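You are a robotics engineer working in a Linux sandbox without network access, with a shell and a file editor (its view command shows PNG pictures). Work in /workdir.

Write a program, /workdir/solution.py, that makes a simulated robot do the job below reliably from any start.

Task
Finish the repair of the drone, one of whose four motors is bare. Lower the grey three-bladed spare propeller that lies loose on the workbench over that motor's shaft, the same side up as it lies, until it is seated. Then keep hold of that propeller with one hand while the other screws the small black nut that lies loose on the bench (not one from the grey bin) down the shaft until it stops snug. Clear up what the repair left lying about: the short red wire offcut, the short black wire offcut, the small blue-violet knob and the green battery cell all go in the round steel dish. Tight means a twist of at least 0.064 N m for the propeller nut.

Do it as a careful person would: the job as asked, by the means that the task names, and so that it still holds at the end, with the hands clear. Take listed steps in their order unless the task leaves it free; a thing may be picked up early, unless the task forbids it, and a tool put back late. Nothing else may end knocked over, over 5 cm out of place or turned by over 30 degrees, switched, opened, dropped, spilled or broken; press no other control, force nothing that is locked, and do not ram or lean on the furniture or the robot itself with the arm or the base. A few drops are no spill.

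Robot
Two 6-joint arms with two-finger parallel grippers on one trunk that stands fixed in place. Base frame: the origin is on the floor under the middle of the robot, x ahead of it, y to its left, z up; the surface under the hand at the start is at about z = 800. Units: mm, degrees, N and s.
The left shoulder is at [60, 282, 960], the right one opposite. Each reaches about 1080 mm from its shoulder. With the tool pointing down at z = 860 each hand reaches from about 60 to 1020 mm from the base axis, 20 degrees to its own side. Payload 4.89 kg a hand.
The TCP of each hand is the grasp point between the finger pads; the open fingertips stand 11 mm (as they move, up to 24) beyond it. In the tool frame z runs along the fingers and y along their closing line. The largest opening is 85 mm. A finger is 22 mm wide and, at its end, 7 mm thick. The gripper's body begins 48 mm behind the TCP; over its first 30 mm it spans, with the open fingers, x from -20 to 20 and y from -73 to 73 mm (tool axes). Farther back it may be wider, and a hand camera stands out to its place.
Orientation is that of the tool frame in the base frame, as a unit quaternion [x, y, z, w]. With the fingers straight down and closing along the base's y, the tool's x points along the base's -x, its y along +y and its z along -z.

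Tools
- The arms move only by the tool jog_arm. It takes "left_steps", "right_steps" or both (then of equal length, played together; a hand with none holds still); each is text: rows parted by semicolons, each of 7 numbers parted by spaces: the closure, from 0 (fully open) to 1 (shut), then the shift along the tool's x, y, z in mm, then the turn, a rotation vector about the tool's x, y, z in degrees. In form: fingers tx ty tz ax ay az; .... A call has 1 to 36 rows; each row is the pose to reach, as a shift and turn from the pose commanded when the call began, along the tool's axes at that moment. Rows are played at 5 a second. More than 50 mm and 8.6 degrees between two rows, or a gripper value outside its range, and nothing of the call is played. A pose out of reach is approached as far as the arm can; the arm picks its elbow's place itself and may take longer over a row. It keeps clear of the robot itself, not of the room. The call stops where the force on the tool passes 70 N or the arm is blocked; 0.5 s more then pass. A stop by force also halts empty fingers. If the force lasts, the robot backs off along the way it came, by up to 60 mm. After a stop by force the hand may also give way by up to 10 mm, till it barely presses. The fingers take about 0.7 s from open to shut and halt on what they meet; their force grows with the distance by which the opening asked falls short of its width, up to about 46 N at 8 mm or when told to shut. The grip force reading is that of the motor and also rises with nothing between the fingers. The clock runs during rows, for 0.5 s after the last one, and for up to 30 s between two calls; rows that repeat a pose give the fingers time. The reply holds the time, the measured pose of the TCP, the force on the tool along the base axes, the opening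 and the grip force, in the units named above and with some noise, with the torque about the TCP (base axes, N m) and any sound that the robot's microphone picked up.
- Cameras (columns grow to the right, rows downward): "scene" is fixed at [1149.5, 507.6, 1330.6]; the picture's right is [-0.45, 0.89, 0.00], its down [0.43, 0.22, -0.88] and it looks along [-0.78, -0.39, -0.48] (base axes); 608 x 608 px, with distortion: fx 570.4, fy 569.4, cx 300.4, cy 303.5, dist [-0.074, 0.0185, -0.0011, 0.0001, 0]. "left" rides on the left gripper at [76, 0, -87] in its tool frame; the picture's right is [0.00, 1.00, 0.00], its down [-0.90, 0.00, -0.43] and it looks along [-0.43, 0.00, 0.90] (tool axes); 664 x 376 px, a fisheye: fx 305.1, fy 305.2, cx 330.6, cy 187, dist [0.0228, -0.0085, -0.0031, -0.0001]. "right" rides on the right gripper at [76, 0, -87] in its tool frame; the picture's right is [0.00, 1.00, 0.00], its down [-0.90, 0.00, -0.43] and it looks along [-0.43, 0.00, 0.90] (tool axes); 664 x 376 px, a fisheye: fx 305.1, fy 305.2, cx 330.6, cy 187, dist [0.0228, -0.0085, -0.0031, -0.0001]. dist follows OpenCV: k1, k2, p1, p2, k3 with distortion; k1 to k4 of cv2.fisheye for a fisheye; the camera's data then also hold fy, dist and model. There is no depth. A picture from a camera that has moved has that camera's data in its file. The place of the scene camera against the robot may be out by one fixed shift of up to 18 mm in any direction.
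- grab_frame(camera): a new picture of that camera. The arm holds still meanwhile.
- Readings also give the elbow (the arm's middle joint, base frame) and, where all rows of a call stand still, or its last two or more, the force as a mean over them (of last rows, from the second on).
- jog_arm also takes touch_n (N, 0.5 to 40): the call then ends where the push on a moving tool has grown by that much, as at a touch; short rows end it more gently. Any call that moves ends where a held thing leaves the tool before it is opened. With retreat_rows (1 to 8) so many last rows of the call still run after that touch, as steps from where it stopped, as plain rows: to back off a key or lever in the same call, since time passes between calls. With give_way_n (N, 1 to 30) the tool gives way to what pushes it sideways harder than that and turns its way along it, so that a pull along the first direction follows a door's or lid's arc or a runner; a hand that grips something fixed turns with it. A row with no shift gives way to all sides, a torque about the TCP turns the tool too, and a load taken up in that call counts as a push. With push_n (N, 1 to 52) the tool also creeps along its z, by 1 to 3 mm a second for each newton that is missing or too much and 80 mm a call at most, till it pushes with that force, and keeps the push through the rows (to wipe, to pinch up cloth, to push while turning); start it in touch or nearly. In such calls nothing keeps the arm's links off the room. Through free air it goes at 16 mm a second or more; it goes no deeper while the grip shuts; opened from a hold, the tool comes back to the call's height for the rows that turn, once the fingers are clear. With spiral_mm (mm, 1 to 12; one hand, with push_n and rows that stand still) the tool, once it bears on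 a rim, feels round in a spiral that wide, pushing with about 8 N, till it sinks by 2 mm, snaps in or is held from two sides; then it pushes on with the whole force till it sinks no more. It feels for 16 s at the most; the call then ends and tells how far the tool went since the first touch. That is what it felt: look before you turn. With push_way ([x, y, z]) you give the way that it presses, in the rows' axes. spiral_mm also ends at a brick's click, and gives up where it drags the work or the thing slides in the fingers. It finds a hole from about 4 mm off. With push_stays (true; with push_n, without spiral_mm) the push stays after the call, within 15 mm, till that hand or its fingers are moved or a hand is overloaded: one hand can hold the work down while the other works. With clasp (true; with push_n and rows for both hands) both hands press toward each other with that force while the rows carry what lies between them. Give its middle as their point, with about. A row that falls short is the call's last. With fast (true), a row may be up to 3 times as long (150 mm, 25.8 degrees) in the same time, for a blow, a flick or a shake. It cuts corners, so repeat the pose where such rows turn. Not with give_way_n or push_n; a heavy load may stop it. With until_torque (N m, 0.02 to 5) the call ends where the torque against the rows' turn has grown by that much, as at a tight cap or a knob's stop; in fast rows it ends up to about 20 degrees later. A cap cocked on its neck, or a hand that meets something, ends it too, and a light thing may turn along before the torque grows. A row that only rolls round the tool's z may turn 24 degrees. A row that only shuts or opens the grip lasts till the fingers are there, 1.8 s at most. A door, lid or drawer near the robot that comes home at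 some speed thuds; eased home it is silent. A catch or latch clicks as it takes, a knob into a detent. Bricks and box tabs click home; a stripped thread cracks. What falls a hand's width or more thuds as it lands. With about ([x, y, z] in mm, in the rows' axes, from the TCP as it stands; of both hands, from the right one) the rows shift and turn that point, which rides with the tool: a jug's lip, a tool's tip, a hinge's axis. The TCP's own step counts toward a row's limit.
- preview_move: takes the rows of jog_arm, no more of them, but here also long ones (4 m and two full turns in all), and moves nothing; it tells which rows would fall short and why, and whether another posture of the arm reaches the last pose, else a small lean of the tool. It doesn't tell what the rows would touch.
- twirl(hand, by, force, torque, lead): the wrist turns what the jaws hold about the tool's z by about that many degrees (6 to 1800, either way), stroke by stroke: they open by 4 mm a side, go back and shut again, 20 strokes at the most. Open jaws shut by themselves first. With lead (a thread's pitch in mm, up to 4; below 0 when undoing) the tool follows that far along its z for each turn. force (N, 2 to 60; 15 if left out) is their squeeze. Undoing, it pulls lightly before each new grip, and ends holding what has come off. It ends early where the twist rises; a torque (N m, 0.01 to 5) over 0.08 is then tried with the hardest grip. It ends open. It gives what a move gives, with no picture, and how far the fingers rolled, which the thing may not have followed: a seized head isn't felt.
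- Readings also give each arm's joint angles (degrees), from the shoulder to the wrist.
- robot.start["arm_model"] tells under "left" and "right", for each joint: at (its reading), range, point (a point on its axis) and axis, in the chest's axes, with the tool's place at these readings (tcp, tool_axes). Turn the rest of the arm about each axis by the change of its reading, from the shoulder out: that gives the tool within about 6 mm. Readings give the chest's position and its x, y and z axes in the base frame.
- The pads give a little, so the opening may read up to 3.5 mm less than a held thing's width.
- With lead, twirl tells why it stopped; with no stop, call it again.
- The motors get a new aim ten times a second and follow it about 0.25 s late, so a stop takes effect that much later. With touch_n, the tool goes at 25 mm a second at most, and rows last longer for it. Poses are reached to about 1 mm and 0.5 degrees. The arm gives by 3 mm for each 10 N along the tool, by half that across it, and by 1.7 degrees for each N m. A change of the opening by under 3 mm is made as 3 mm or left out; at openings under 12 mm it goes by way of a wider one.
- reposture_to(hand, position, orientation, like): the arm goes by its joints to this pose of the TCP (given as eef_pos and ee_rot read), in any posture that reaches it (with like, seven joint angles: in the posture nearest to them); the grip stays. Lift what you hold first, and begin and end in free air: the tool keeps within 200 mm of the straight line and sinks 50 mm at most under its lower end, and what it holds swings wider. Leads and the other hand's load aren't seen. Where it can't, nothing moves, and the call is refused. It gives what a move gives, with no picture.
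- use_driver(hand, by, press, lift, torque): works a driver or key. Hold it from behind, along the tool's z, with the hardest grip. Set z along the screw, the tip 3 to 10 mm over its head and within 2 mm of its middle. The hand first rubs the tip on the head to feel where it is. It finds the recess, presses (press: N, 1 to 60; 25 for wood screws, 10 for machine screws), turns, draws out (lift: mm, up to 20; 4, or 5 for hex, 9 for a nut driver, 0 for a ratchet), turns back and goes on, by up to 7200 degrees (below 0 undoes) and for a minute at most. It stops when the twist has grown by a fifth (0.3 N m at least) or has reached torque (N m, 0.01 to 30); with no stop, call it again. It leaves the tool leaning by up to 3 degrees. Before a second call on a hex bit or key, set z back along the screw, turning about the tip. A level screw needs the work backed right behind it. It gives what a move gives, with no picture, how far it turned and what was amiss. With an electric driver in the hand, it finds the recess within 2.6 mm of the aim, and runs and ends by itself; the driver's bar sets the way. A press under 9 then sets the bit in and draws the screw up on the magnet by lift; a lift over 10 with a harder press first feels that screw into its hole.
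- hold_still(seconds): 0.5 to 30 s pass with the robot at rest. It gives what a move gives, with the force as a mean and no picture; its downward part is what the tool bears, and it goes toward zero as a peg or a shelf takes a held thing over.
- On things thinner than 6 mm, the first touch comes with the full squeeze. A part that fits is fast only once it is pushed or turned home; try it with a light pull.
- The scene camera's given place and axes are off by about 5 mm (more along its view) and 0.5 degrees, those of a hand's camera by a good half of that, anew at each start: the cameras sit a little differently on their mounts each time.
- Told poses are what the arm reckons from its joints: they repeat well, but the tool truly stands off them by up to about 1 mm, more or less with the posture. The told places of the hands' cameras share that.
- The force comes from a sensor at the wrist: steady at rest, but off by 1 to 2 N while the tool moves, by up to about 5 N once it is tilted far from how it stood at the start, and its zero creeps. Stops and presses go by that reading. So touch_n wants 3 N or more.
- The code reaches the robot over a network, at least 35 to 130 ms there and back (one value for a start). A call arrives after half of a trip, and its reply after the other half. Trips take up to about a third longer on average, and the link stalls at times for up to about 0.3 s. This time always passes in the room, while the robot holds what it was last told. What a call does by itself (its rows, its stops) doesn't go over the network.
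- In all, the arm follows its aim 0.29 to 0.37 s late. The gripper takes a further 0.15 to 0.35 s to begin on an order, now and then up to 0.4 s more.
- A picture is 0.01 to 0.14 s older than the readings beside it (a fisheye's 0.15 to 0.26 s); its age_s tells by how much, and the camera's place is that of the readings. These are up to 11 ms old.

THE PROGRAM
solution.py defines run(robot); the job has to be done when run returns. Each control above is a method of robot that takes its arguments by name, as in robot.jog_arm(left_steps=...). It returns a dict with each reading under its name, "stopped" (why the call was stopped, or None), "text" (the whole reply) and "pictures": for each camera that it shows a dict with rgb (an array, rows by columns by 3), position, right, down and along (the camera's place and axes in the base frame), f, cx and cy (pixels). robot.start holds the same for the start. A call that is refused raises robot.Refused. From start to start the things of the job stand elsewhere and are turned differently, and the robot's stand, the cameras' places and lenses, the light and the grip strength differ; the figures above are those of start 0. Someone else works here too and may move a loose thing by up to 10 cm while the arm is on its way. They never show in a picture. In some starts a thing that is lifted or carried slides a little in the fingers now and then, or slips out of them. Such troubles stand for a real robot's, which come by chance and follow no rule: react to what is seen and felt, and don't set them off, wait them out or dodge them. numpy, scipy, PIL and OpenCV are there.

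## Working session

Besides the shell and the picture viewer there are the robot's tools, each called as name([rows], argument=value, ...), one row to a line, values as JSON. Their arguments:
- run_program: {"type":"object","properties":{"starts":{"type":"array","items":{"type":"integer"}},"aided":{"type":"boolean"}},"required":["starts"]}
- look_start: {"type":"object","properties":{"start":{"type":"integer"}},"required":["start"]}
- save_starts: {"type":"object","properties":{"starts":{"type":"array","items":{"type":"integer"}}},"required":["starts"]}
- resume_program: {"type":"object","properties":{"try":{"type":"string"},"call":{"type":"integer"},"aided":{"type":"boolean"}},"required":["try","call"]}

Start 0 reads:
clock: 0.0
left_eef_pos: [624.2, 286.3, 1090.5]
left_ee_rot: [0.001, 1.0, -0.001, 0.001]
left_force: [0.0, 0.0, 0.0]
left_wrist_torque: [0.0, 0.0, 0.0]
left_opening: 85.0
left_grasp_force: 0.0
left_joint angles: [-0.1, 10.0, 0.0, 86.8, 96.9, 89.9, -0.1]
left_elbow: [133.9, 413.0, 1378.0]
right_eef_pos: [540.0, -149.5, 1042.9]
right_ee_rot: [0.001, 1.0, 0.0, 0.0]
right_force: [0.0, 0.0, 0.0]
right_wrist_torque: [0.0, 0.0, 0.0]
right_opening: 85.0
right_grasp_force: 0.1
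right_joint angles: [15.3, 7.4, 0.0, 96.8, 104.2, 90.0, 15.4]
right_elbow: [110.9, -399.1, 1380.9]
chest position: [0.0, -0.1, 959.9]
chest axes: [[1.0, -0.0004, 0.0], [0.0004, 1.0, 0.0], [0.0, 0.0, 1.0]]
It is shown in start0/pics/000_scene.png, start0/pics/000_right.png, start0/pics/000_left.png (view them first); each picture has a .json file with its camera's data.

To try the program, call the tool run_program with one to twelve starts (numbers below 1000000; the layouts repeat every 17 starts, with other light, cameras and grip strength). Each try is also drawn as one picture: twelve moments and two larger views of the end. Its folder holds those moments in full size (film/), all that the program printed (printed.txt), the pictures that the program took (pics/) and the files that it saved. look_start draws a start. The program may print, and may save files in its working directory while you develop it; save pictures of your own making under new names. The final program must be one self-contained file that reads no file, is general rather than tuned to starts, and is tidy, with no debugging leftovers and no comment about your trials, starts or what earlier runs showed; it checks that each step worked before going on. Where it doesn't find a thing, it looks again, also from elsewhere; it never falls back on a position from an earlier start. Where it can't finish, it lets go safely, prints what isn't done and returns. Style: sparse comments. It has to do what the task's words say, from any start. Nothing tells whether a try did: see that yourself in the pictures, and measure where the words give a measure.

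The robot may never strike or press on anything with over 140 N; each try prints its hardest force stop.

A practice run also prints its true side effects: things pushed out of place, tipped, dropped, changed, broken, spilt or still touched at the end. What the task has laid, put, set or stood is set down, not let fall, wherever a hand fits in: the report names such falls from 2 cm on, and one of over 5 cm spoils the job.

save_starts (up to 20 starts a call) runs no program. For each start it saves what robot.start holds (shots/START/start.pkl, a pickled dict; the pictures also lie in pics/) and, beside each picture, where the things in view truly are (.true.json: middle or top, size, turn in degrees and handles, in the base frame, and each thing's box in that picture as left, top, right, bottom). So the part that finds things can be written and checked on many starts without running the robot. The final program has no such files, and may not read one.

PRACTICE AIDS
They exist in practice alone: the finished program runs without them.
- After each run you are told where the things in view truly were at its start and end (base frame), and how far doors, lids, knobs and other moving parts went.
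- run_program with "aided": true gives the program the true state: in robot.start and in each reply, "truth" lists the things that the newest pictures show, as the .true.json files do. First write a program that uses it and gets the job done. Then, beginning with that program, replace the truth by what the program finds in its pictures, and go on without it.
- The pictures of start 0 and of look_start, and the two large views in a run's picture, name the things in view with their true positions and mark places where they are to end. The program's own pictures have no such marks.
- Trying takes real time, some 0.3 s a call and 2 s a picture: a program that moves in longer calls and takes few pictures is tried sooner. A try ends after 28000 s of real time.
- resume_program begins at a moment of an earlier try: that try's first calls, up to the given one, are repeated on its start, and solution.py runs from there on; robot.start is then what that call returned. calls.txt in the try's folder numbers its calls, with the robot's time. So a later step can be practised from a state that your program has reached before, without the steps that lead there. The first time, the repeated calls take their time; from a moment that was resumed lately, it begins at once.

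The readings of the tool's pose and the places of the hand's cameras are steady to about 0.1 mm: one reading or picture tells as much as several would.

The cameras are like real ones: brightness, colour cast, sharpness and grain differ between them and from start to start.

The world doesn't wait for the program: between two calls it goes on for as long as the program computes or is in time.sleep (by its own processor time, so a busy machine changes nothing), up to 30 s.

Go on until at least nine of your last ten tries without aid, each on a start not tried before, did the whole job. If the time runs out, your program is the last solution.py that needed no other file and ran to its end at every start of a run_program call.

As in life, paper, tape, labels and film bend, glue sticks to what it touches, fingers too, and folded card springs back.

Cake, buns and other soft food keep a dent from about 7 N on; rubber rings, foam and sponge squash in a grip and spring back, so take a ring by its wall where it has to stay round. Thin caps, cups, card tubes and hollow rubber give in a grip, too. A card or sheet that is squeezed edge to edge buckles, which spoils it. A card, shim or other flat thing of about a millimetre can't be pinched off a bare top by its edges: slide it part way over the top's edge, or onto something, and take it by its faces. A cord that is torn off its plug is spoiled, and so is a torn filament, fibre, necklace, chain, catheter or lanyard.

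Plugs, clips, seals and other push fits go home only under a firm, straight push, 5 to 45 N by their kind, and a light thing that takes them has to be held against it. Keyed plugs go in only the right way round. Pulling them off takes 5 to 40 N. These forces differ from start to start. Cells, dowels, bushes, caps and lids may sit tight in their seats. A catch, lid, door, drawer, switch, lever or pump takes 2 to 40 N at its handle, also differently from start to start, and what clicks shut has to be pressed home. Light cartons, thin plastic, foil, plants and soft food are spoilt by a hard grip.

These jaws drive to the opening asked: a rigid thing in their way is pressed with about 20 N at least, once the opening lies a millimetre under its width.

```bash
cd /workdir; ls -laR . | head -50; cat start0/pics/*.json; nproc; free -g; python3 -c "import cv2, scipy, numpy; print(cv2.__version__, scipy.__version__, numpy.__version__)"; pip list 2>/dev/null
```

```text
.:
total 16
drwxr-xr-x  4 agent agent 4096 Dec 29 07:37 .
drwxr-xr-x 22 root  root  4096 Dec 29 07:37 ..
drwxr-xr-x  2 agent agent 4096 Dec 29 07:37 pics
drwxr-xr-x  3 agent agent 4096 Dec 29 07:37 start0

./pics:
total 8
drwxr-xr-x 2 agent agent 4096 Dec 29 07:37 .
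drwxr-xr-x 4 agent agent 4096 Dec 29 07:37 ..

./start0:
total 12
drwxr-xr-x 3 agent agent 4096 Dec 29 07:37 .
drwxr-xr-x 4 agent agent 4096 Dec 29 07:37 ..
drwxr-xr-x 2 agent agent 4096 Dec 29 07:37 pics

./start0/pics:
total 1316
drwxr-xr-x 2 agent agent   4096 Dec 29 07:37 .
drwxr-xr-x 3 agent agent   4096 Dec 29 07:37 ..
-rw-r--r-- 1 agent agent    272 Jan  1  1970 000_left.json
-rw-r--r-- 1 agent agent 395717 Jan  1  1970 000_left.png
-rw-r--r-- 1 agent agent    271 Jan  1  1970 000_right.json
-rw-r--r-- 1 agent agent 348058 Jan  1  1970 000_right.png
-rw-r--r-- 1 agent agent    275 Jan  1  1970 000_scene.json
-rw-r--r-- 1 agent agent 580491 Jan  1  1970 000_scene.png
{"position": [547.3, 286.3, 1176.8], "right": [0.0013, 1.0, -0.0019], "down": [0.9021, -0.0003, 0.4315], "along": [0.4315, -0.0023, -0.9021], "f": 305.1, "cx": 330.6, "cy": 187.0, "fy": 305.2, "dist": [0.0228, -0.0085, -0.0031, -0.0001], "model": "fisheye", "age_s": 0.25}{"position": [463.0, -148.7, 1129.8], "right": [0.001, 1.0, 0.0002], "down": [0.9033, -0.001, 0.4291], "along": [0.4291, -0.0002, -0.9033], "f": 305.1, "cx": 330.6, "cy": 187.0, "fy": 305.2, "dist": [0.0228, -0.0085, -0.0031, -0.0001], "model": "fisheye", "age_s": 0.192}{"position": [1149.5, 507.6, 1330.6], "right": [-0.4495, 0.8933, 0.0], "down": [0.4315, 0.2171, -0.8756], "along": [-0.7821, -0.3936, -0.4831], "f": 570.4, "cx": 300.4, "cy": 303.5, "fy": 569.4, "dist": [-0.074, 0.0185, -0.0011, 0.0001, 0], "model": "radial", "age_s": 0.092}2
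               total        used        free      shared  buff/cache   available
Mem:               3           0           3           0           0           3
Swap:              0           0           0
4.12.0 1.16.1 2.3.5
```

View /workdir/start0/pics/000_scene.png

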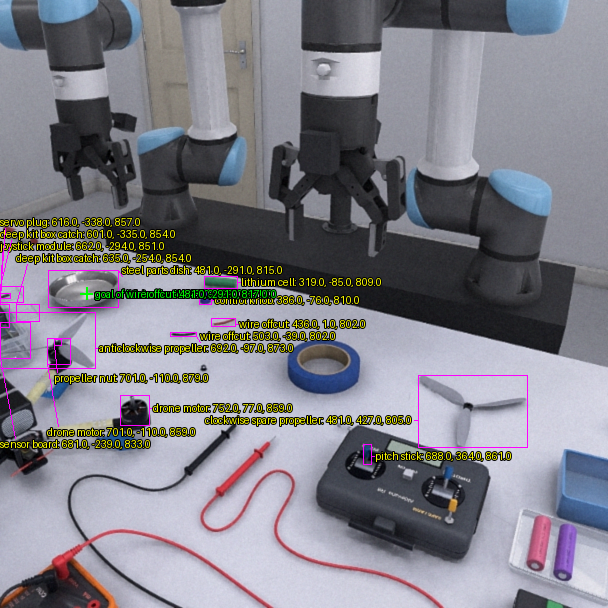

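View /workdir/start0/pics/000_right.png

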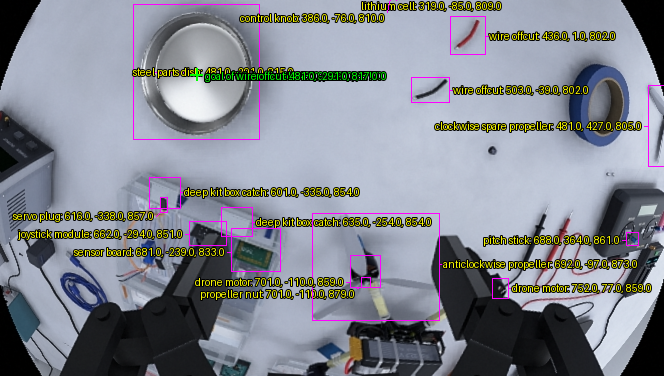

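View /workdir/start0/pics/000_left.png

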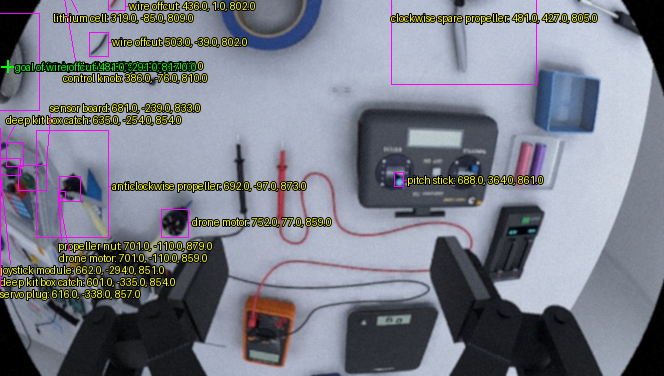

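save_starts(starts=[0,1,2,3,4,5,6,7,8,9,10,11,12,13,14,15,16])

```text
shots/0: start.pkl, pics/000_scene.true.json, pics/000_right.true.json, pics/000_left.true.json
shots/1: start.pkl, pics/000_scene.true.json, pics/000_right.true.json, pics/000_left.true.json
shots/2: start.pkl, pics/000_scene.true.json, pics/000_right.true.json, pics/000_left.true.json
shots/3: start.pkl, pics/000_scene.true.json, pics/000_right.true.json, pics/000_left.true.json
shots/4: start.pkl, pics/000_scene.true.json, pics/000_right.true.json, pics/000_left.true.json
shots/5: start.pkl, pics/000_scene.true.json, pics/000_right.true.json, pics/000_left.true.json
shots/6: start.pkl, pics/000_scene.true.json, pics/000_right.true.json, pics/000_left.true.json
shots/7: start.pkl, pics/000_scene.true.json, pics/000_right.true.json, pics/000_left.true.json
shots/8: start.pkl, pics/000_scene.true.json, pics/000_right.true.json, pics/000_left.true.json
shots/9: start.pkl, pics/000_scene.true.json, pics/000_right.true.json, pics/000_left.true.json
shots/10: start.pkl, pics/000_scene.true.json, pics/000_right.true.json, pics/000_left.true.json
shots/11: start.pkl, pics/000_scene.true.json, pics/000_right.true.json, pics/000_left.true.json
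shots/12: start.pkl, pics/000_scene.true.json, pics/000_right.true.json, pics/000_left.true.json
shots/13: start.pkl, pics/000_scene.true.json, pics/000_right.true.json, pics/000_left.true.json
shots/14: start.pkl, pics/000_scene.true.json, pics/000_right.true.json, pics/000_left.true.json
shots/15: start.pkl, pics/000_scene.true.json, pics/000_right.true.json, pics/000_left.true.json
shots/16: start.pkl, pics/000_scene.true.json, pics/000_right.true.json, pics/000_left.true.json
```

```bash
cd /workdir; ls shots/0/pics; cat shots/0/pics/*true.json; python3 -c "
import pickle
d=pickle.load(open('shots/0/start.pkl','rb'))
for k,v in d.items():
    if k=='pictures':
        for c,p in v.items(): print(c,{a:(b if a!='rgb' else b.shape) for a,b in p.items()})
    else: print(k,':',v)
"
```

```text
000_left.json
000_left.png
000_left.true.json
000_right.json
000_right.png
000_right.true.json
000_scene.json
000_scene.png
000_scene.true.json
{"time_s": 0.0, "things": [{"name": "drone motor", "centre": [752.0, 77.0, 859.0], "moves": "turns", "axis": [0.0, 0.0, -1.0], "pivot": [752.0, 77.0, 851.0], "now": 0.0, "shut_open": [0.0, 360.0], "box": [161, 209, 188, 237]}, {"name": "clockwise spare propeller", "centre": [481.0, 427.0, 805.0], "size": [157.0, 148.0, 10.0], "yaw": -15.0, "tilt": 0, "foot_top_z": [800.0, 810.0], "box": [391, -50, 536, 84]}, {"name": "lithium cell", "centre": [319.0, -85.0, 809.0], "size": [18.0, 65.0, 18.0], "yaw": 17.0, "tilt": 0, "foot_top_z": [800.0, 818.0], "box": [53, -83, 101, -37]}, {"name": "steel parts dish", "centre": [481.0, -291.0, 815.0], "size": [130.0, 127.0, 30.0], "yaw": -122.0, "tilt": 0, "foot_top_z": [800.0, 830.0], "box": [-13, 13, 39, 110]}, {"name": "control knob", "centre": [386.0, -76.0, 810.0], "size": [21.0, 21.0, 20.0], "yaw":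 -37.0, "tilt": 0, "foot_top_z": [800.0, 820.0], "box": [63, -38, 92, -8]}, {"name": "wire offcut", "centre": [436.0, 1.0, 802.0], "size": [41.0, 10.0, 5.0], "yaw": -35.0, "tilt": 0, "foot_top_z": [800.0, 805.0], "box": [108, -21, 125, 10]}, {"name": "wire offcut", "centre": [503.0, -39.0, 802.0], "size": [41.0, 10.0, 5.0], "yaw": -57.0, "tilt": 0, "foot_top_z": [800.0, 805.0], "box": [89, 32, 108, 56]}, {"name": "propeller nut", "centre": [701.0, -110.0, 879.0], "size": [10.0, 9.0, 7.0], "yaw": 180.0, "tilt": 0, "foot_top_z": [876.0, 883.0], "box": [58, 191, 65, 198]}, {"name": "deep kit box catch", "centre": [635.0, -254.0, 854.0], "handles": [[626.0, -250.0, 853.0]], "moves": "turns", "axis": [-0.39, -0.92, 0.0], "pivot": [651.0, -261.0, 853.0], "now": 90.0, "shut_open": [0.0, 90.0], "box": [6, 142, 23, 166]}, {"name": "anticlockwise propeller", "centre": [692.0, -97.0, 873.0], "size": [155.0, 151.0, 10.0], "yaw": 180.0, "tilt": 0, "foot_top_z": [868.0, 878.0], "box": [36, 130, 108, 237]}, {"name": "drone motor", "centre": [701.0, -110.0, 859.0], "moves": "turns", "axis": [0.0, 0.0, 1.0], "pivot": [701.0, -110.0, 851.0], "now": -0.0, "shut_open": [0.0, 360.0], "box": [59, 176, 80, 201]}, {"name": "pitch stick", "centre": [688.0, 364.0, 861.0], "handles": [[688.0, 364.0, 864.0]], "moves": "turns", "axis": [0.0, 1.0, 0.0], "pivot": [688.0, 364.0, 836.0], "now": 0.0, "shut_open": [-28.0, 28.0], "box": [394, 172, 403, 186]}, {"name": "joystick module", "centre": [662.0, -294.0, 851.0], "size": [36.0, 27.0, 13.0], "yaw": 67.0, "tilt": 90, "foot_top_z": [838.0, 865.0], "box": [0, 158, 20, 175]}, {"name": "sensor board", "centre": [681.0, -239.0, 833.0], "size": [44.0, 60.0, 5.0], "yaw": -113.0, "tilt": 68, "foot_top_z": [804.0, 861.0], "box": [18, 165, 46, 190]}, {"name": "deep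 kit box catch", "centre": [601.0, -335.0, 854.0], "handles": [[592.0, -331.0, 853.0]], "moves": "turns", "axis": [-0.39, -0.92, 0.0], "pivot": [617.0, -341.0, 853.0], "now": 90.0, "shut_open": [0.0, 90.0], "box": [-15, 128, 0, 153]}, {"name": "servo plug", "centre": [616.0, -338.0, 857.0], "size": [14.0, 8.0, 3.0], "yaw": 167.0, "tilt": 8, "foot_top_z": [855.0, 859.0], "box": [-10, 142, -5, 152]}]}{"time_s": 0.0, "things": [{"name": "drone motor", "centre": [752.0, 77.0, 859.0], "moves": "turns", "axis": [0.0, 0.0, -1.0], "pivot": [752.0, 77.0, 851.0], "now": 0.0, "shut_open": [0.0, 360.0], "box": [492, 278, 508, 298]}, {"name": "clockwise spare propeller", "centre": [481.0, 427.0, 805.0], "size": [157.0, 148.0, 10.0], "yaw": -15.0, "tilt": 0, "foot_top_z": [800.0, 810.0], "box": [648, 85, 679, 166]}, {"name": "lithium cell", "centre": [319.0, -85.0, 809.0], "size": [18.0, 65.0, 18.0], "yaw": 17.0, "tilt": 0, "foot_top_z": [800.0, 818.0], "box": [361, -96, 432, -59]}, {"name": "steel parts dish", "centre": [481.0, -291.0, 815.0], "size": [130.0, 127.0, 30.0], "yaw": -122.0, "tilt": 0, "foot_top_z": [800.0, 830.0], "box": [133, 4, 259, 139]}, {"name": "control knob", "centre": [386.0, -76.0, 810.0], "size": [21.0, 21.0, 20.0], "yaw": -37.0, "tilt": 0, "foot_top_z": [800.0, 820.0], "box": [391, -31, 417, -7]}, {"name": "wire offcut", "centre": [436.0, 1.0, 802.0], "size": [41.0, 10.0, 5.0], "yaw": -35.0, "tilt": 0, "foot_top_z": [800.0, 805.0], "box": [450, 16, 485, 54]}, {"name": "wire offcut", "centre": [503.0, -39.0, 802.0], "size": [41.0, 10.0, 5.0], "yaw": -57.0, "tilt": 0, "foot_top_z": [800.0, 805.0], "box": [411, 77, 449, 102]}, {"name": "propeller nut", "centre": [701.0, -110.0, 879.0], "size": [10.0, 9.0, 7.0], "yaw": 180.0, "tilt": 0, "foot_top_z": [876.0, 883.0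], "box": [361, 277, 370, 287]}, {"name": "deep kit box catch", "centre": [635.0, -254.0, 854.0], "handles": [[626.0, -250.0, 853.0]], "moves": "turns", "axis": [-0.39, -0.92, 0.0], "pivot": [651.0, -261.0, 853.0], "now": 90.0, "shut_open": [0.0, 90.0], "box": [221, 207, 252, 236]}, {"name": "anticlockwise propeller", "centre": [692.0, -97.0, 873.0], "size": [155.0, 151.0, 10.0], "yaw": 180.0, "tilt": 0, "foot_top_z": [868.0, 878.0], "box": [312, 213, 439, 320]}, {"name": "drone motor", "centre": [701.0, -110.0, 859.0], "moves": "turns", "axis": [0.0, 0.0, 1.0], "pivot": [701.0, -110.0, 851.0], "now": -0.0, "shut_open": [0.0, 360.0], "box": [350, 255, 380, 287]}, {"name": "pitch stick", "centre": [688.0, 364.0, 861.0], "handles": [[688.0, 364.0, 864.0]], "moves": "turns", "axis": [0.0, 1.0, 0.0], "pivot": [688.0, 364.0, 836.0], "now": 0.0, "shut_open": [-28.0, 28.0], "box": [626, 232, 638, 245]}, {"name": "joystick module", "centre": [662.0, -294.0, 851.0], "size": [36.0, 27.0, 13.0], "yaw": 67.0, "tilt": 90, "foot_top_z": [838.0, 865.0], "box": [189, 221, 226, 245]}, {"name": "sensor board", "centre": [681.0, -239.0, 833.0], "size": [44.0, 60.0, 5.0], "yaw": -113.0, "tilt": 68, "foot_top_z": [804.0, 861.0], "box": [231, 228, 280, 271]}, {"name": "deep kit box catch", "centre": [601.0, -335.0, 854.0], "handles": [[592.0, -331.0, 853.0]], "moves": "turns", "axis": [-0.39, -0.92, 0.0], "pivot": [617.0, -341.0, 853.0], "now": 90.0, "shut_open": [0.0, 90.0], "box": [149, 177, 180, 208]}, {"name": "servo plug", "centre": [616.0, -338.0, 857.0], "size": [14.0, 8.0, 3.0], "yaw": 167.0, "tilt": 8, "foot_top_z": [855.0, 859.0], "box": [160, 197, 167, 212]}]}{"time_s": 0.0, "things": [{"name": "drone motor", "centre": [752.0, 77.0, 859.0], "moves": "turns", "axis": [0.0, 0.0, -1.0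], "pivot": [752.0, 77.0, 851.0], "now": 0.0, "shut_open": [0.0, 360.0], "box": [120, 395, 149, 425]}, {"name": "clockwise spare propeller", "centre": [481.0, 427.0, 805.0], "size": [157.0, 148.0, 10.0], "yaw": -15.0, "tilt": 0, "foot_top_z": [800.0, 810.0], "box": [418, 375, 527, 447]}, {"name": "lithium cell", "centre": [319.0, -85.0, 809.0], "size": [18.0, 65.0, 18.0], "yaw": 17.0, "tilt": 0, "foot_top_z": [800.0, 818.0], "box": [204, 276, 237, 288]}, {"name": "steel parts dish", "centre": [481.0, -291.0, 815.0], "size": [130.0, 127.0, 30.0], "yaw": -122.0, "tilt": 0, "foot_top_z": [800.0, 830.0], "box": [48, 270, 118, 307]}, {"name": "control knob", "centre": [386.0, -76.0, 810.0], "size": [21.0, 21.0, 20.0], "yaw": -37.0, "tilt": 0, "foot_top_z": [800.0, 820.0], "box": [199, 291, 211, 304]}, {"name": "wire offcut", "centre": [436.0, 1.0, 802.0], "size": [41.0, 10.0, 5.0], "yaw": -35.0, "tilt": 0, "foot_top_z": [800.0, 805.0], "box": [211, 318, 235, 326]}, {"name": "wire offcut", "centre": [503.0, -39.0, 802.0], "size": [41.0, 10.0, 5.0], "yaw": -57.0, "tilt": 0, "foot_top_z": [800.0, 805.0], "box": [170, 332, 196, 336]}, {"name": "propeller nut", "centre": [701.0, -110.0, 879.0], "size": [10.0, 9.0, 7.0], "yaw": 180.0, "tilt": 0, "foot_top_z": [876.0, 883.0], "box": [54, 339, 61, 345]}, {"name": "deep kit box catch", "centre": [635.0, -254.0, 854.0], "handles": [[626.0, -250.0, 853.0]], "moves": "turns", "axis": [-0.39, -0.92, 0.0], "pivot": [651.0, -261.0, 853.0], "now": 90.0, "shut_open": [0.0, 90.0], "box": [16, 304, 39, 321]}, {"name": "anticlockwise propeller", "centre": [692.0, -97.0, 873.0], "size": [155.0, 151.0, 10.0], "yaw": 180.0, "tilt": 0, "foot_top_z": [868.0, 878.0], "box": [-8, 312, 95, 368]}, {"name": "drone motor", "centre": [701.0, -110.0, 859.0],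 "moves": "turns", "axis": [0.0, 0.0, 1.0], "pivot": [701.0, -110.0, 851.0], "now": -0.0, "shut_open": [0.0, 360.0], "box": [47, 338, 70, 364]}, {"name": "pitch stick", "centre": [688.0, 364.0, 861.0], "handles": [[688.0, 364.0, 864.0]], "moves": "turns", "axis": [0.0, 1.0, 0.0], "pivot": [688.0, 364.0, 836.0], "now": 0.0, "shut_open": [-28.0, 28.0], "box": [363, 444, 371, 464]}, {"name": "joystick module", "centre": [662.0, -294.0, 851.0], "size": [36.0, 27.0, 13.0], "yaw": 67.0, "tilt": 90, "foot_top_z": [838.0, 865.0], "box": [-5, 304, 9, 327]}, {"name": "sensor board", "centre": [681.0, -239.0, 833.0], "size": [44.0, 60.0, 5.0], "yaw": -113.0, "tilt": 68, "foot_top_z": [804.0, 861.0], "box": [0, 322, 30, 358]}, {"name": "deep kit box catch", "centre": [601.0, -335.0, 854.0], "handles": [[592.0, -331.0, 853.0]], "moves": "turns", "axis": [-0.39, -0.92, 0.0], "pivot": [617.0, -341.0, 853.0], "now": 90.0, "shut_open": [0.0, 90.0], "box": [0, 286, 23, 302]}, {"name": "servo plug", "centre": [616.0, -338.0, 857.0], "size": [14.0, 8.0, 3.0], "yaw": 167.0, "tilt": 8, "foot_top_z": [855.0, 859.0], "box": [0, 293, 10, 298]}]}stopped : None
text : clock: 0.0
left_eef_pos: [624.2, 286.3, 1090.5]
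left_ee_rot: [0.001, 1.0, -0.001, 0.001]
left_force: [0.0, 0.0, 0.0]
left_wrist_torque: [0.0, 0.0, 0.0]
left_opening: 85.0
left_grasp_force: 0.0
left_joint angles: [-0.1, 10.0, 0.0, 86.8, 96.9, 89.9, -0.1]
left_elbow: [133.9, 413.0, 1378.0]
right_eef_pos: [540.0, -149.5, 1042.9]
right_ee_rot: [0.001, 1.0, 0.0, 0.0]
right_force: [0.0, 0.0, 0.0]
right_wrist_torque: [0.0, 0.0, 0.0]
right_opening: 85.0
right_grasp_force: 0.1
right_joint angles: [15.3, 7.4, 0.0, 96.8, 104.2, 90.0, 15.4]
right_elbow: [110.9, -399.1, 1380.9]
chest position: [0.0, -0.1, 959.9]
chest axes: [[1.0, -0.0004, 0.0], [0.0004, 1.0, 0.0], [0.0, 0.0, 1.0]]
clock : 0.0
left_eef_pos : [624.2, 286.3, 1090.5]
left_ee_rot : [0.001, 1.0, -0.001, 0.001]
left_force : [0.0, 0.0, 0.0]
left_wrist_torque : [0.0, 0.0, 0.0]
left_opening : 85.0
left_grasp_force : 0.0
left_joint angles : [-0.1, 10.0, 0.0, 86.8, 96.9, 89.9, -0.1]
left_elbow : [133.9, 413.0, 1378.0]
right_eef_pos : [540.0, -149.5, 1042.9]
right_ee_rot : [0.001, 1.0, 0.0, 0.0]
right_force : [0.0, 0.0, 0.0]
right_wrist_torque : [0.0, 0.0, 0.0]
right_opening : 85.0
right_grasp_force : 0.1
right_joint angles : [15.3, 7.4, 0.0, 96.8, 104.2, 90.0, 15.4]
right_elbow : [110.9, -399.1, 1380.9]
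chest position : [0.0, -0.1, 959.9]
chest axes : [[1.0, -0.0004, 0.0], [0.0004, 1.0, 0.0], [0.0, 0.0, 1.0]]
scene {'position': array([1149.5,  507.6, 1330.6]), 'right': array([-0.4495,  0.8933,  0.    ]), 'down': array([ 0.4315,  0.2171, -0.8756]), 'along': array([-0.7821, -0.3936, -0.4831]), 'f': 570.4, 'cx': 300.4, 'cy': 303.5, 'fy': 569.4, 'dist': array([-0.074 ,  0.0185, -0.0011,  0.0001,  0.    ]), 'model': 'radial', 'age_s': 0.092, 'rgb': (608, 608, 3)}
right {'position': array([ 463. , -148.7, 1129.8]), 'right': array([1.e-03, 1.e+00, 2.e-04]), 'down': array([ 0.9033, -0.001 ,  0.4291]), 'along': array([ 4.291e-01, -2.000e-04, -9.033e-01]), 'f': 305.1, 'cx': 330.6, 'cy': 187.0, 'fy': 305.2, 'dist': array([ 0.0228, -0.0085, -0.0031, -0.0001]), 'model': 'fisheye', 'age_s': 0.192, 'rgb': (376, 664, 3)}
left {'position': array([ 547.3,  286.3, 1176.8]), 'right': array([ 0.0013,  1.    , -0.0019]), 'down': array([ 9.021e-01, -3.000e-04,  4.315e-01]), 'along': array([ 0.4315, -0.0023, -0.9021]), 'f': 305.1, 'cx': 330.6, 'cy': 187.0, 'fy': 305.2, 'dist': array([ 0.0228, -0.0085, -0.0031, -0.0001]), 'model': 'fisheye', 'age_s': 0.25, 'rgb': (376, 664, 3)}
arm_model : {'left': {'at': [-0.08, 10.03, 0.0, 86.78, 96.94, 89.91, -0.13], 'range': [[-170.0, 170.0], [-95.0, 112.0], [0.0, 0.0], [2.0, 164.0], [-66.0, 273.0], [-170.0, 170.0], [-175.0, 175.0]], 'point': [[60.0, 420.0, 0.0], [60.2, 282.0, 0.0], [60.2, 282.0, 0.0], [134.1, 413.1, 418.5], [523.3, 413.7, 372.0], [523.5, 286.7, 372.0], [623.7, 286.7, 272.2]], 'axis': [[0.0, 0.0, -1.0], [-0.0015, 1.0, 0.0], [0.0, 0.0, 0.0], [-0.0015, 1.0, 0.0], [0.0015, -1.0, 0.0], [1.0, 0.0015, 0.0023], [-0.0023, 0.0015, 1.0]], 'slides': [False, False, False, False, False, False, False], 'tcp': [624.0, 286.5, 130.2], 'tool_axes': [[-1.0, 0.0008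, -0.0023], [0.0008, 1.0, -0.0015], [0.0023, -0.0015, -1.0]]}, 'right': {'at': [15.34, 7.4, 0.0, 96.84, 104.25, 89.98, 15.37], 'range': [[-170.0, 170.0], [-95.0, 112.0], [0.0, 0.0], [2.0, 164.0], [-66.0, 273.0], [-170.0, 170.0], [-175.0, 175.0]], 'point': [[60.0, -420.0, 0.0], [23.5, -286.9, 0.0], [23.5, -286.9, 0.0], [110.9, -398.8, 421.5], [477.3, -298.3, 325.0], [443.7, -175.8, 325.0], [540.2, -149.3, 225.0]], 'axis': [[0.0, 0.0, 1.0], [-0.2646, 0.9644, 0.0], [0.0, 0.0, 0.0], [-0.2646, 0.9644, 0.0], [0.2646, -0.9644, 0.0], [-0.9644, -0.2646, -0.0001], [0.0, 0.0004, -1.0]], 'slides': [False, False, False, False, False, False, False], 'tcp': [540.2, -149.2, 83.0], 'tool_axes': [[-1.0, 0.0005, 0.0], [0.0005, 1.0, 0.0004], [0.0, 0.0004, -1.0]]}}
```

```bash
cd /workdir; mkdir -p dev v; cat > dev/sheet.py <<'E'
import pickle,cv2,numpy as np,json
for grp in range(0,17,3):
    rows=[]
    for s in range(grp,min(grp+3,17)):
        d=pickle.load(open(f'shots/{s}/start.pkl','rb'))
        P=d['pictures']
        hands=np.vstack([P['right']['rgb'],P['left']['rgb']])
        sc=cv2.resize(P['scene']['rgb'],(752,752),interpolation=cv2.INTER_CUBIC)
        im=np.hstack([sc,hands]).copy()
        cv2.putText(im,str(s),(10,30),0,1,(255,255,0),2)
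        rows.append(im)
    cv2.imwrite(f'v/sheet{grp}.png',np.vstack(rows)[...,::-1])
for s in range(17):
    d=pickle.load(open(f'shots/{s}/start.pkl','rb'))
    print('---',s,d['left_eef_pos'],d['right_eef_pos'],d['left_ee_rot'],d['chest position'],d['pictures']['scene']['position'],d['pictures']['scene']['along'],d['pictures']['left']['rgb'].shape,d['pictures']['left']['f'])
    seen=set()
    for c in ['scene','left','right']:
        for t in json.load(open(f'shots/{s}/pics/000_{c}.true.json'))['things']:
            k=(t['name'],tuple(t['centre']))
            if k in seen: continue
            seen.add(k)
    print('; '.join(f"{n} {[int(x) for x in c]}" for n,c in sorted(seen) if any(w in n for w in ['motor','spare','nut','dish','offcut','lithium','control knob'])))
E
python3 dev/sheet.py
```

```text
--- 0 [624.2, 286.3, 1090.5] [540.0, -149.5, 1042.9] [0.001, 1.0, -0.001, 0.001] [0.0, -0.1, 959.9] [1149.5  507.6 1330.6] [-0.7821 -0.3936 -0.4831] (376, 664, 3) 305.1
clockwise spare propeller [481, 427, 805]; control knob [386, -76, 810]; drone motor [701, -110, 859]; drone motor [752, 77, 859]; lithium cell [319, -85, 809]; propeller nut [701, -110, 879]; steel parts dish [481, -291, 815]; wire offcut [436, 1, 802]; wire offcut [503, -39, 802]
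--- 1 [543.0, 298.0, 1059.2] [527.6, -188.4, 1076.8] [0.0, 1.0, 0.0, 0.0] [0.2, -0.1, 960.0] [ 277.8 -751.6 1148. ] [ 0.2671  0.9131 -0.3081] (376, 664, 3) 305.1
clockwise spare propeller [517, 402, 805]; control knob [600, -68, 810]; drone motor [802, 77, 859]; lithium cell [494, -18, 809]; propeller nut [751, -110, 879]; steel parts dish [538, -263, 815]; wire offcut [565, 54, 802]; wire offcut [704, -142, 802]
--- 2 [534.6, 170.4, 1113.0] [558.3, -209.7, 1139.3] [0.0, 1.0, -0.001, 0.0] [-0.2, 0.0, 960.0] [  34.6 1240.8 1195.8] [ 0.3348 -0.9135 -0.231 ] (376, 664, 3) 305.1
clockwise spare propeller [417, 424, 805]; control knob [524, -134, 810]; drone motor [701, -160, 859]; drone motor [752, 27, 859]; lithium cell [451, -89, 809]; propeller nut [701, -160, 879]; steel parts dish [479, -269, 815]; wire offcut [536, 38, 802]; wire offcut [641, -132, 802]
--- 3 [529.4, 184.1, 1048.2] [541.4, -376.0, 1128.1] [0.001, 1.0, 0.0, 0.0] [-0.0, -0.2, 960.0] [1177.3  464.9 1128.9] [-0.8388 -0.4985 -0.2186] (376, 664, 3) 305.1
clockwise spare propeller [381, 274, 805]; control knob [554, -132, 810]; drone motor [752, -23, 859]; lithium cell [434, -119, 809]; steel parts dish [478, -317, 815]; wire offcut [525, -80, 802]; wire offcut [593, -220, 802]
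--- 4 [544.7, 131.9, 1148.9] [681.4, -369.8, 1046.9] [0.0, 1.0, 0.0, 0.0] [-0.1, -0.1, 960.0] [1244.1 -240.  1178.5] [-0.9368  0.2256 -0.2676] (376, 664, 3) 305.1
clockwise spare propeller [312, 356, 805]; control knob [419, -186, 810]; drone motor [702, -23, 859]; lithium cell [324, -94, 809]; steel parts dish [381, -343, 815]; wire offcut [392, -64, 802]; wire offcut [485, -212, 802]
--- 5 [516.8, 217.1, 1085.7] [531.1, -179.2, 1137.3] [0.0, 1.0, -0.001, 0.0] [0.1, -0.0, 960.0] [ 514.4 -771.6 1123.9] [-0.1816  0.9483 -0.2603] (376, 664, 3) 305.1
clockwise spare propeller [420, 389, 805]; control knob [407, 14, 810]; drone motor [651, -110, 859]; drone motor [702, 77, 859]; lithium cell [302, -89, 809]; propeller nut [651, -110, 879]; steel parts dish [382, -226, 815]; wire offcut [492, 31, 802]; wire offcut [568, -61, 802]
--- 6 [600.3, 320.2, 1103.8] [522.9, -201.6, 1141.4] [0.001, 1.0, 0.0, 0.0] [-0.0, 0.2, 959.9] [1270.3  180.6 1246.3] [-0.9259 -0.0444 -0.3753] (376, 664, 3) 305.1
clockwise spare propeller [482, 403, 805]; control knob [495, -71, 810]; drone motor [752, 27, 859]; lithium cell [412, -44, 809]; propeller nut [701, -160, 879]; steel parts dish [496, -175, 815]; wire offcut [536, 64, 802]; wire offcut [568, -59, 802]
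--- 7 [588.4, 250.5, 1126.1] [501.9, -248.9, 1102.0] [0.001, 1.0, 0.0, 0.0] [-0.3, -0.0, 960.0] [1047.5  758.7 1158.8] [-0.6305 -0.7026 -0.33  ] (376, 664, 3) 305.1
clockwise spare propeller [522, 399, 805]; control knob [553, -43, 810]; drone motor [802, 27, 859]; lithium cell [417, -82, 809]; propeller nut [751, -160, 879]; steel parts dish [519, -254, 815]; wire offcut [582, 64, 802]; wire offcut [691, -144, 802]
--- 8 [625.5, 392.3, 1115.5] [465.3, -96.7, 1149.9] [0.0, 1.0, 0.0, 0.001] [0.2, -0.1, 959.8] [  -5.3 -547.3 1195.3] [ 0.5486  0.7593 -0.3499] (376, 664, 3) 305.1
clockwise spare propeller [446, 407, 805]; control knob [552, 20, 810]; drone motor [752, 77, 859]; lithium cell [358, -2, 809]; lithium cell [685, 565, 813]; propeller nut [701, -110, 879]; steel parts dish [447, -132, 815]; wire offcut [437, 127, 802]; wire offcut [635, -7, 802]
--- 9 [541.3, 146.2, 1140.4] [502.1, -248.9, 1140.1] [0.0, 1.0, 0.0, 0.0] [0.0, -0.0, 959.9] [ 957.4 -582.1 1327.8] [-0.6487  0.6177 -0.4446] (376, 664, 3) 305.1
clockwise spare propeller [348, 300, 805]; control knob [453, -179, 810]; drone motor [651, -210, 859]; drone motor [702, -23, 859]; lithium cell [393, -114, 809]; propeller nut [651, -210, 879]; steel parts dish [432, -298, 815]; wire offcut [445, -61, 802]; wire offcut [484, -96, 802]
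--- 10 [526.1, 193.9, 1144.0] [620.4, -269.2, 1121.8] [0.0, 1.0, 0.0, 0.0] [-0.1, 0.1, 960.0] [1147.6  525.4 1119.9] [-0.8339 -0.5033 -0.2265] (376, 664, 3) 305.1
clockwise spare propeller [382, 385, 805]; control knob [415, -110, 810]; drone motor [701, -160, 859]; drone motor [752, 27, 859]; lithium cell [300, -107, 809]; propeller nut [701, -160, 879]; steel parts dish [409, -256, 815]; wire offcut [508, -18, 802]; wire offcut [570, -207, 802]
--- 11 [645.7, 248.1, 1041.2] [518.7, -212.8, 1052.1] [0.001, 1.0, 0.0, 0.0] [0.1, 0.1, 959.9] [ 883.7  761.5 1169.7] [-0.5442 -0.7688 -0.3358] (376, 664, 3) 305.1
clockwise spare propeller [366, 348, 805]; control knob [609, -26, 810]; drone motor [752, 27, 859]; lithium cell [427, -88, 809]; propeller nut [701, -160, 879]; steel parts dish [498, -249, 815]; wire offcut [570, 58, 802]; wire offcut [654, -70, 802]
--- 12 [573.6, 291.1, 1090.2] [531.9, -178.3, 1110.1] [0.001, 1.0, 0.0, -0.001] [0.0, -0.1, 959.9] [ 923.1 -587.2 1158.5] [-0.6458  0.7143 -0.2697] (376, 664, 3) 305.1
clockwise spare propeller [372, 435, 805]; control knob [474, -70, 810]; drone motor [651, -160, 859]; drone motor [702, 27, 859]; lithium cell [309, -16, 809]; propeller nut [651, -160, 879]; steel parts dish [396, -252, 815]; wire offcut [413, 20, 802]; wire offcut [533, -40, 802]
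--- 13 [537.0, 160.7, 1125.9] [525.9, -193.8, 1084.9] [0.0, 1.0, 0.001, 0.0] [-0.1, -0.1, 960.1] [ 968.6  838.9 1097.4] [-0.5668 -0.8018 -0.1896] (376, 664, 3) 305.1
clockwise spare propeller [514, 403, 805]; control knob [572, -90, 810]; drone motor [751, -160, 859]; drone motor [802, 27, 859]; lithium cell [432, -88, 809]; steel parts dish [471, -312, 815]; wire offcut [451, 18, 802]; wire offcut [647, -115, 802]
--- 14 [537.8, 158.8, 1054.4] [565.6, -333.4, 1054.6] [-0.001, 1.0, 0.0, 0.001] [-0.2, -0.1, 960.0] [ 530.2  883.2 1194.7] [-0.1529 -0.9103 -0.3846] (376, 664, 3) 305.1
clockwise spare propeller [452, 335, 805]; control knob [508, -137, 810]; drone motor [702, -23, 859]; lithium cell [298, -173, 809]; propeller nut [651, -210, 879]; steel parts dish [403, -358, 815]; wire offcut [484, -46, 802]; wire offcut [562, -238, 802]
--- 15 [613.7, 228.5, 1080.4] [474.8, -296.8, 1118.5] [0.0, 1.0, 0.0, 0.0] [-0.0, -0.2, 960.0] [  93.4  853.6 1131.8] [ 0.3495 -0.8926 -0.285 ] (376, 664, 3) 305.1
clockwise spare propeller [347, 356, 805]; control knob [393, -155, 810]; drone motor [702, 27, 859]; lithium cell [320, -147, 809]; steel parts dish [447, -347, 815]; wire offcut [500, -84, 802]; wire offcut [532, -199, 802]
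--- 16 [543.5, 322.0, 1125.7] [607.3, -267.9, 1081.5] [0.0, 1.0, 0.0, 0.0] [0.0, -0.1, 959.8] [ 934.5  834.5 1094.5] [-0.5783 -0.7806 -0.2372] (376, 664, 3) 305.1
clockwise spare propeller [467, 433, 805]; control knob [532, -61, 810]; drone motor [752, 77, 859]; lithium cell [410, -88, 809]; steel parts dish [444, -211, 815]; wire offcut [470, 26, 802]; wire offcut [580, 9, 802]
```

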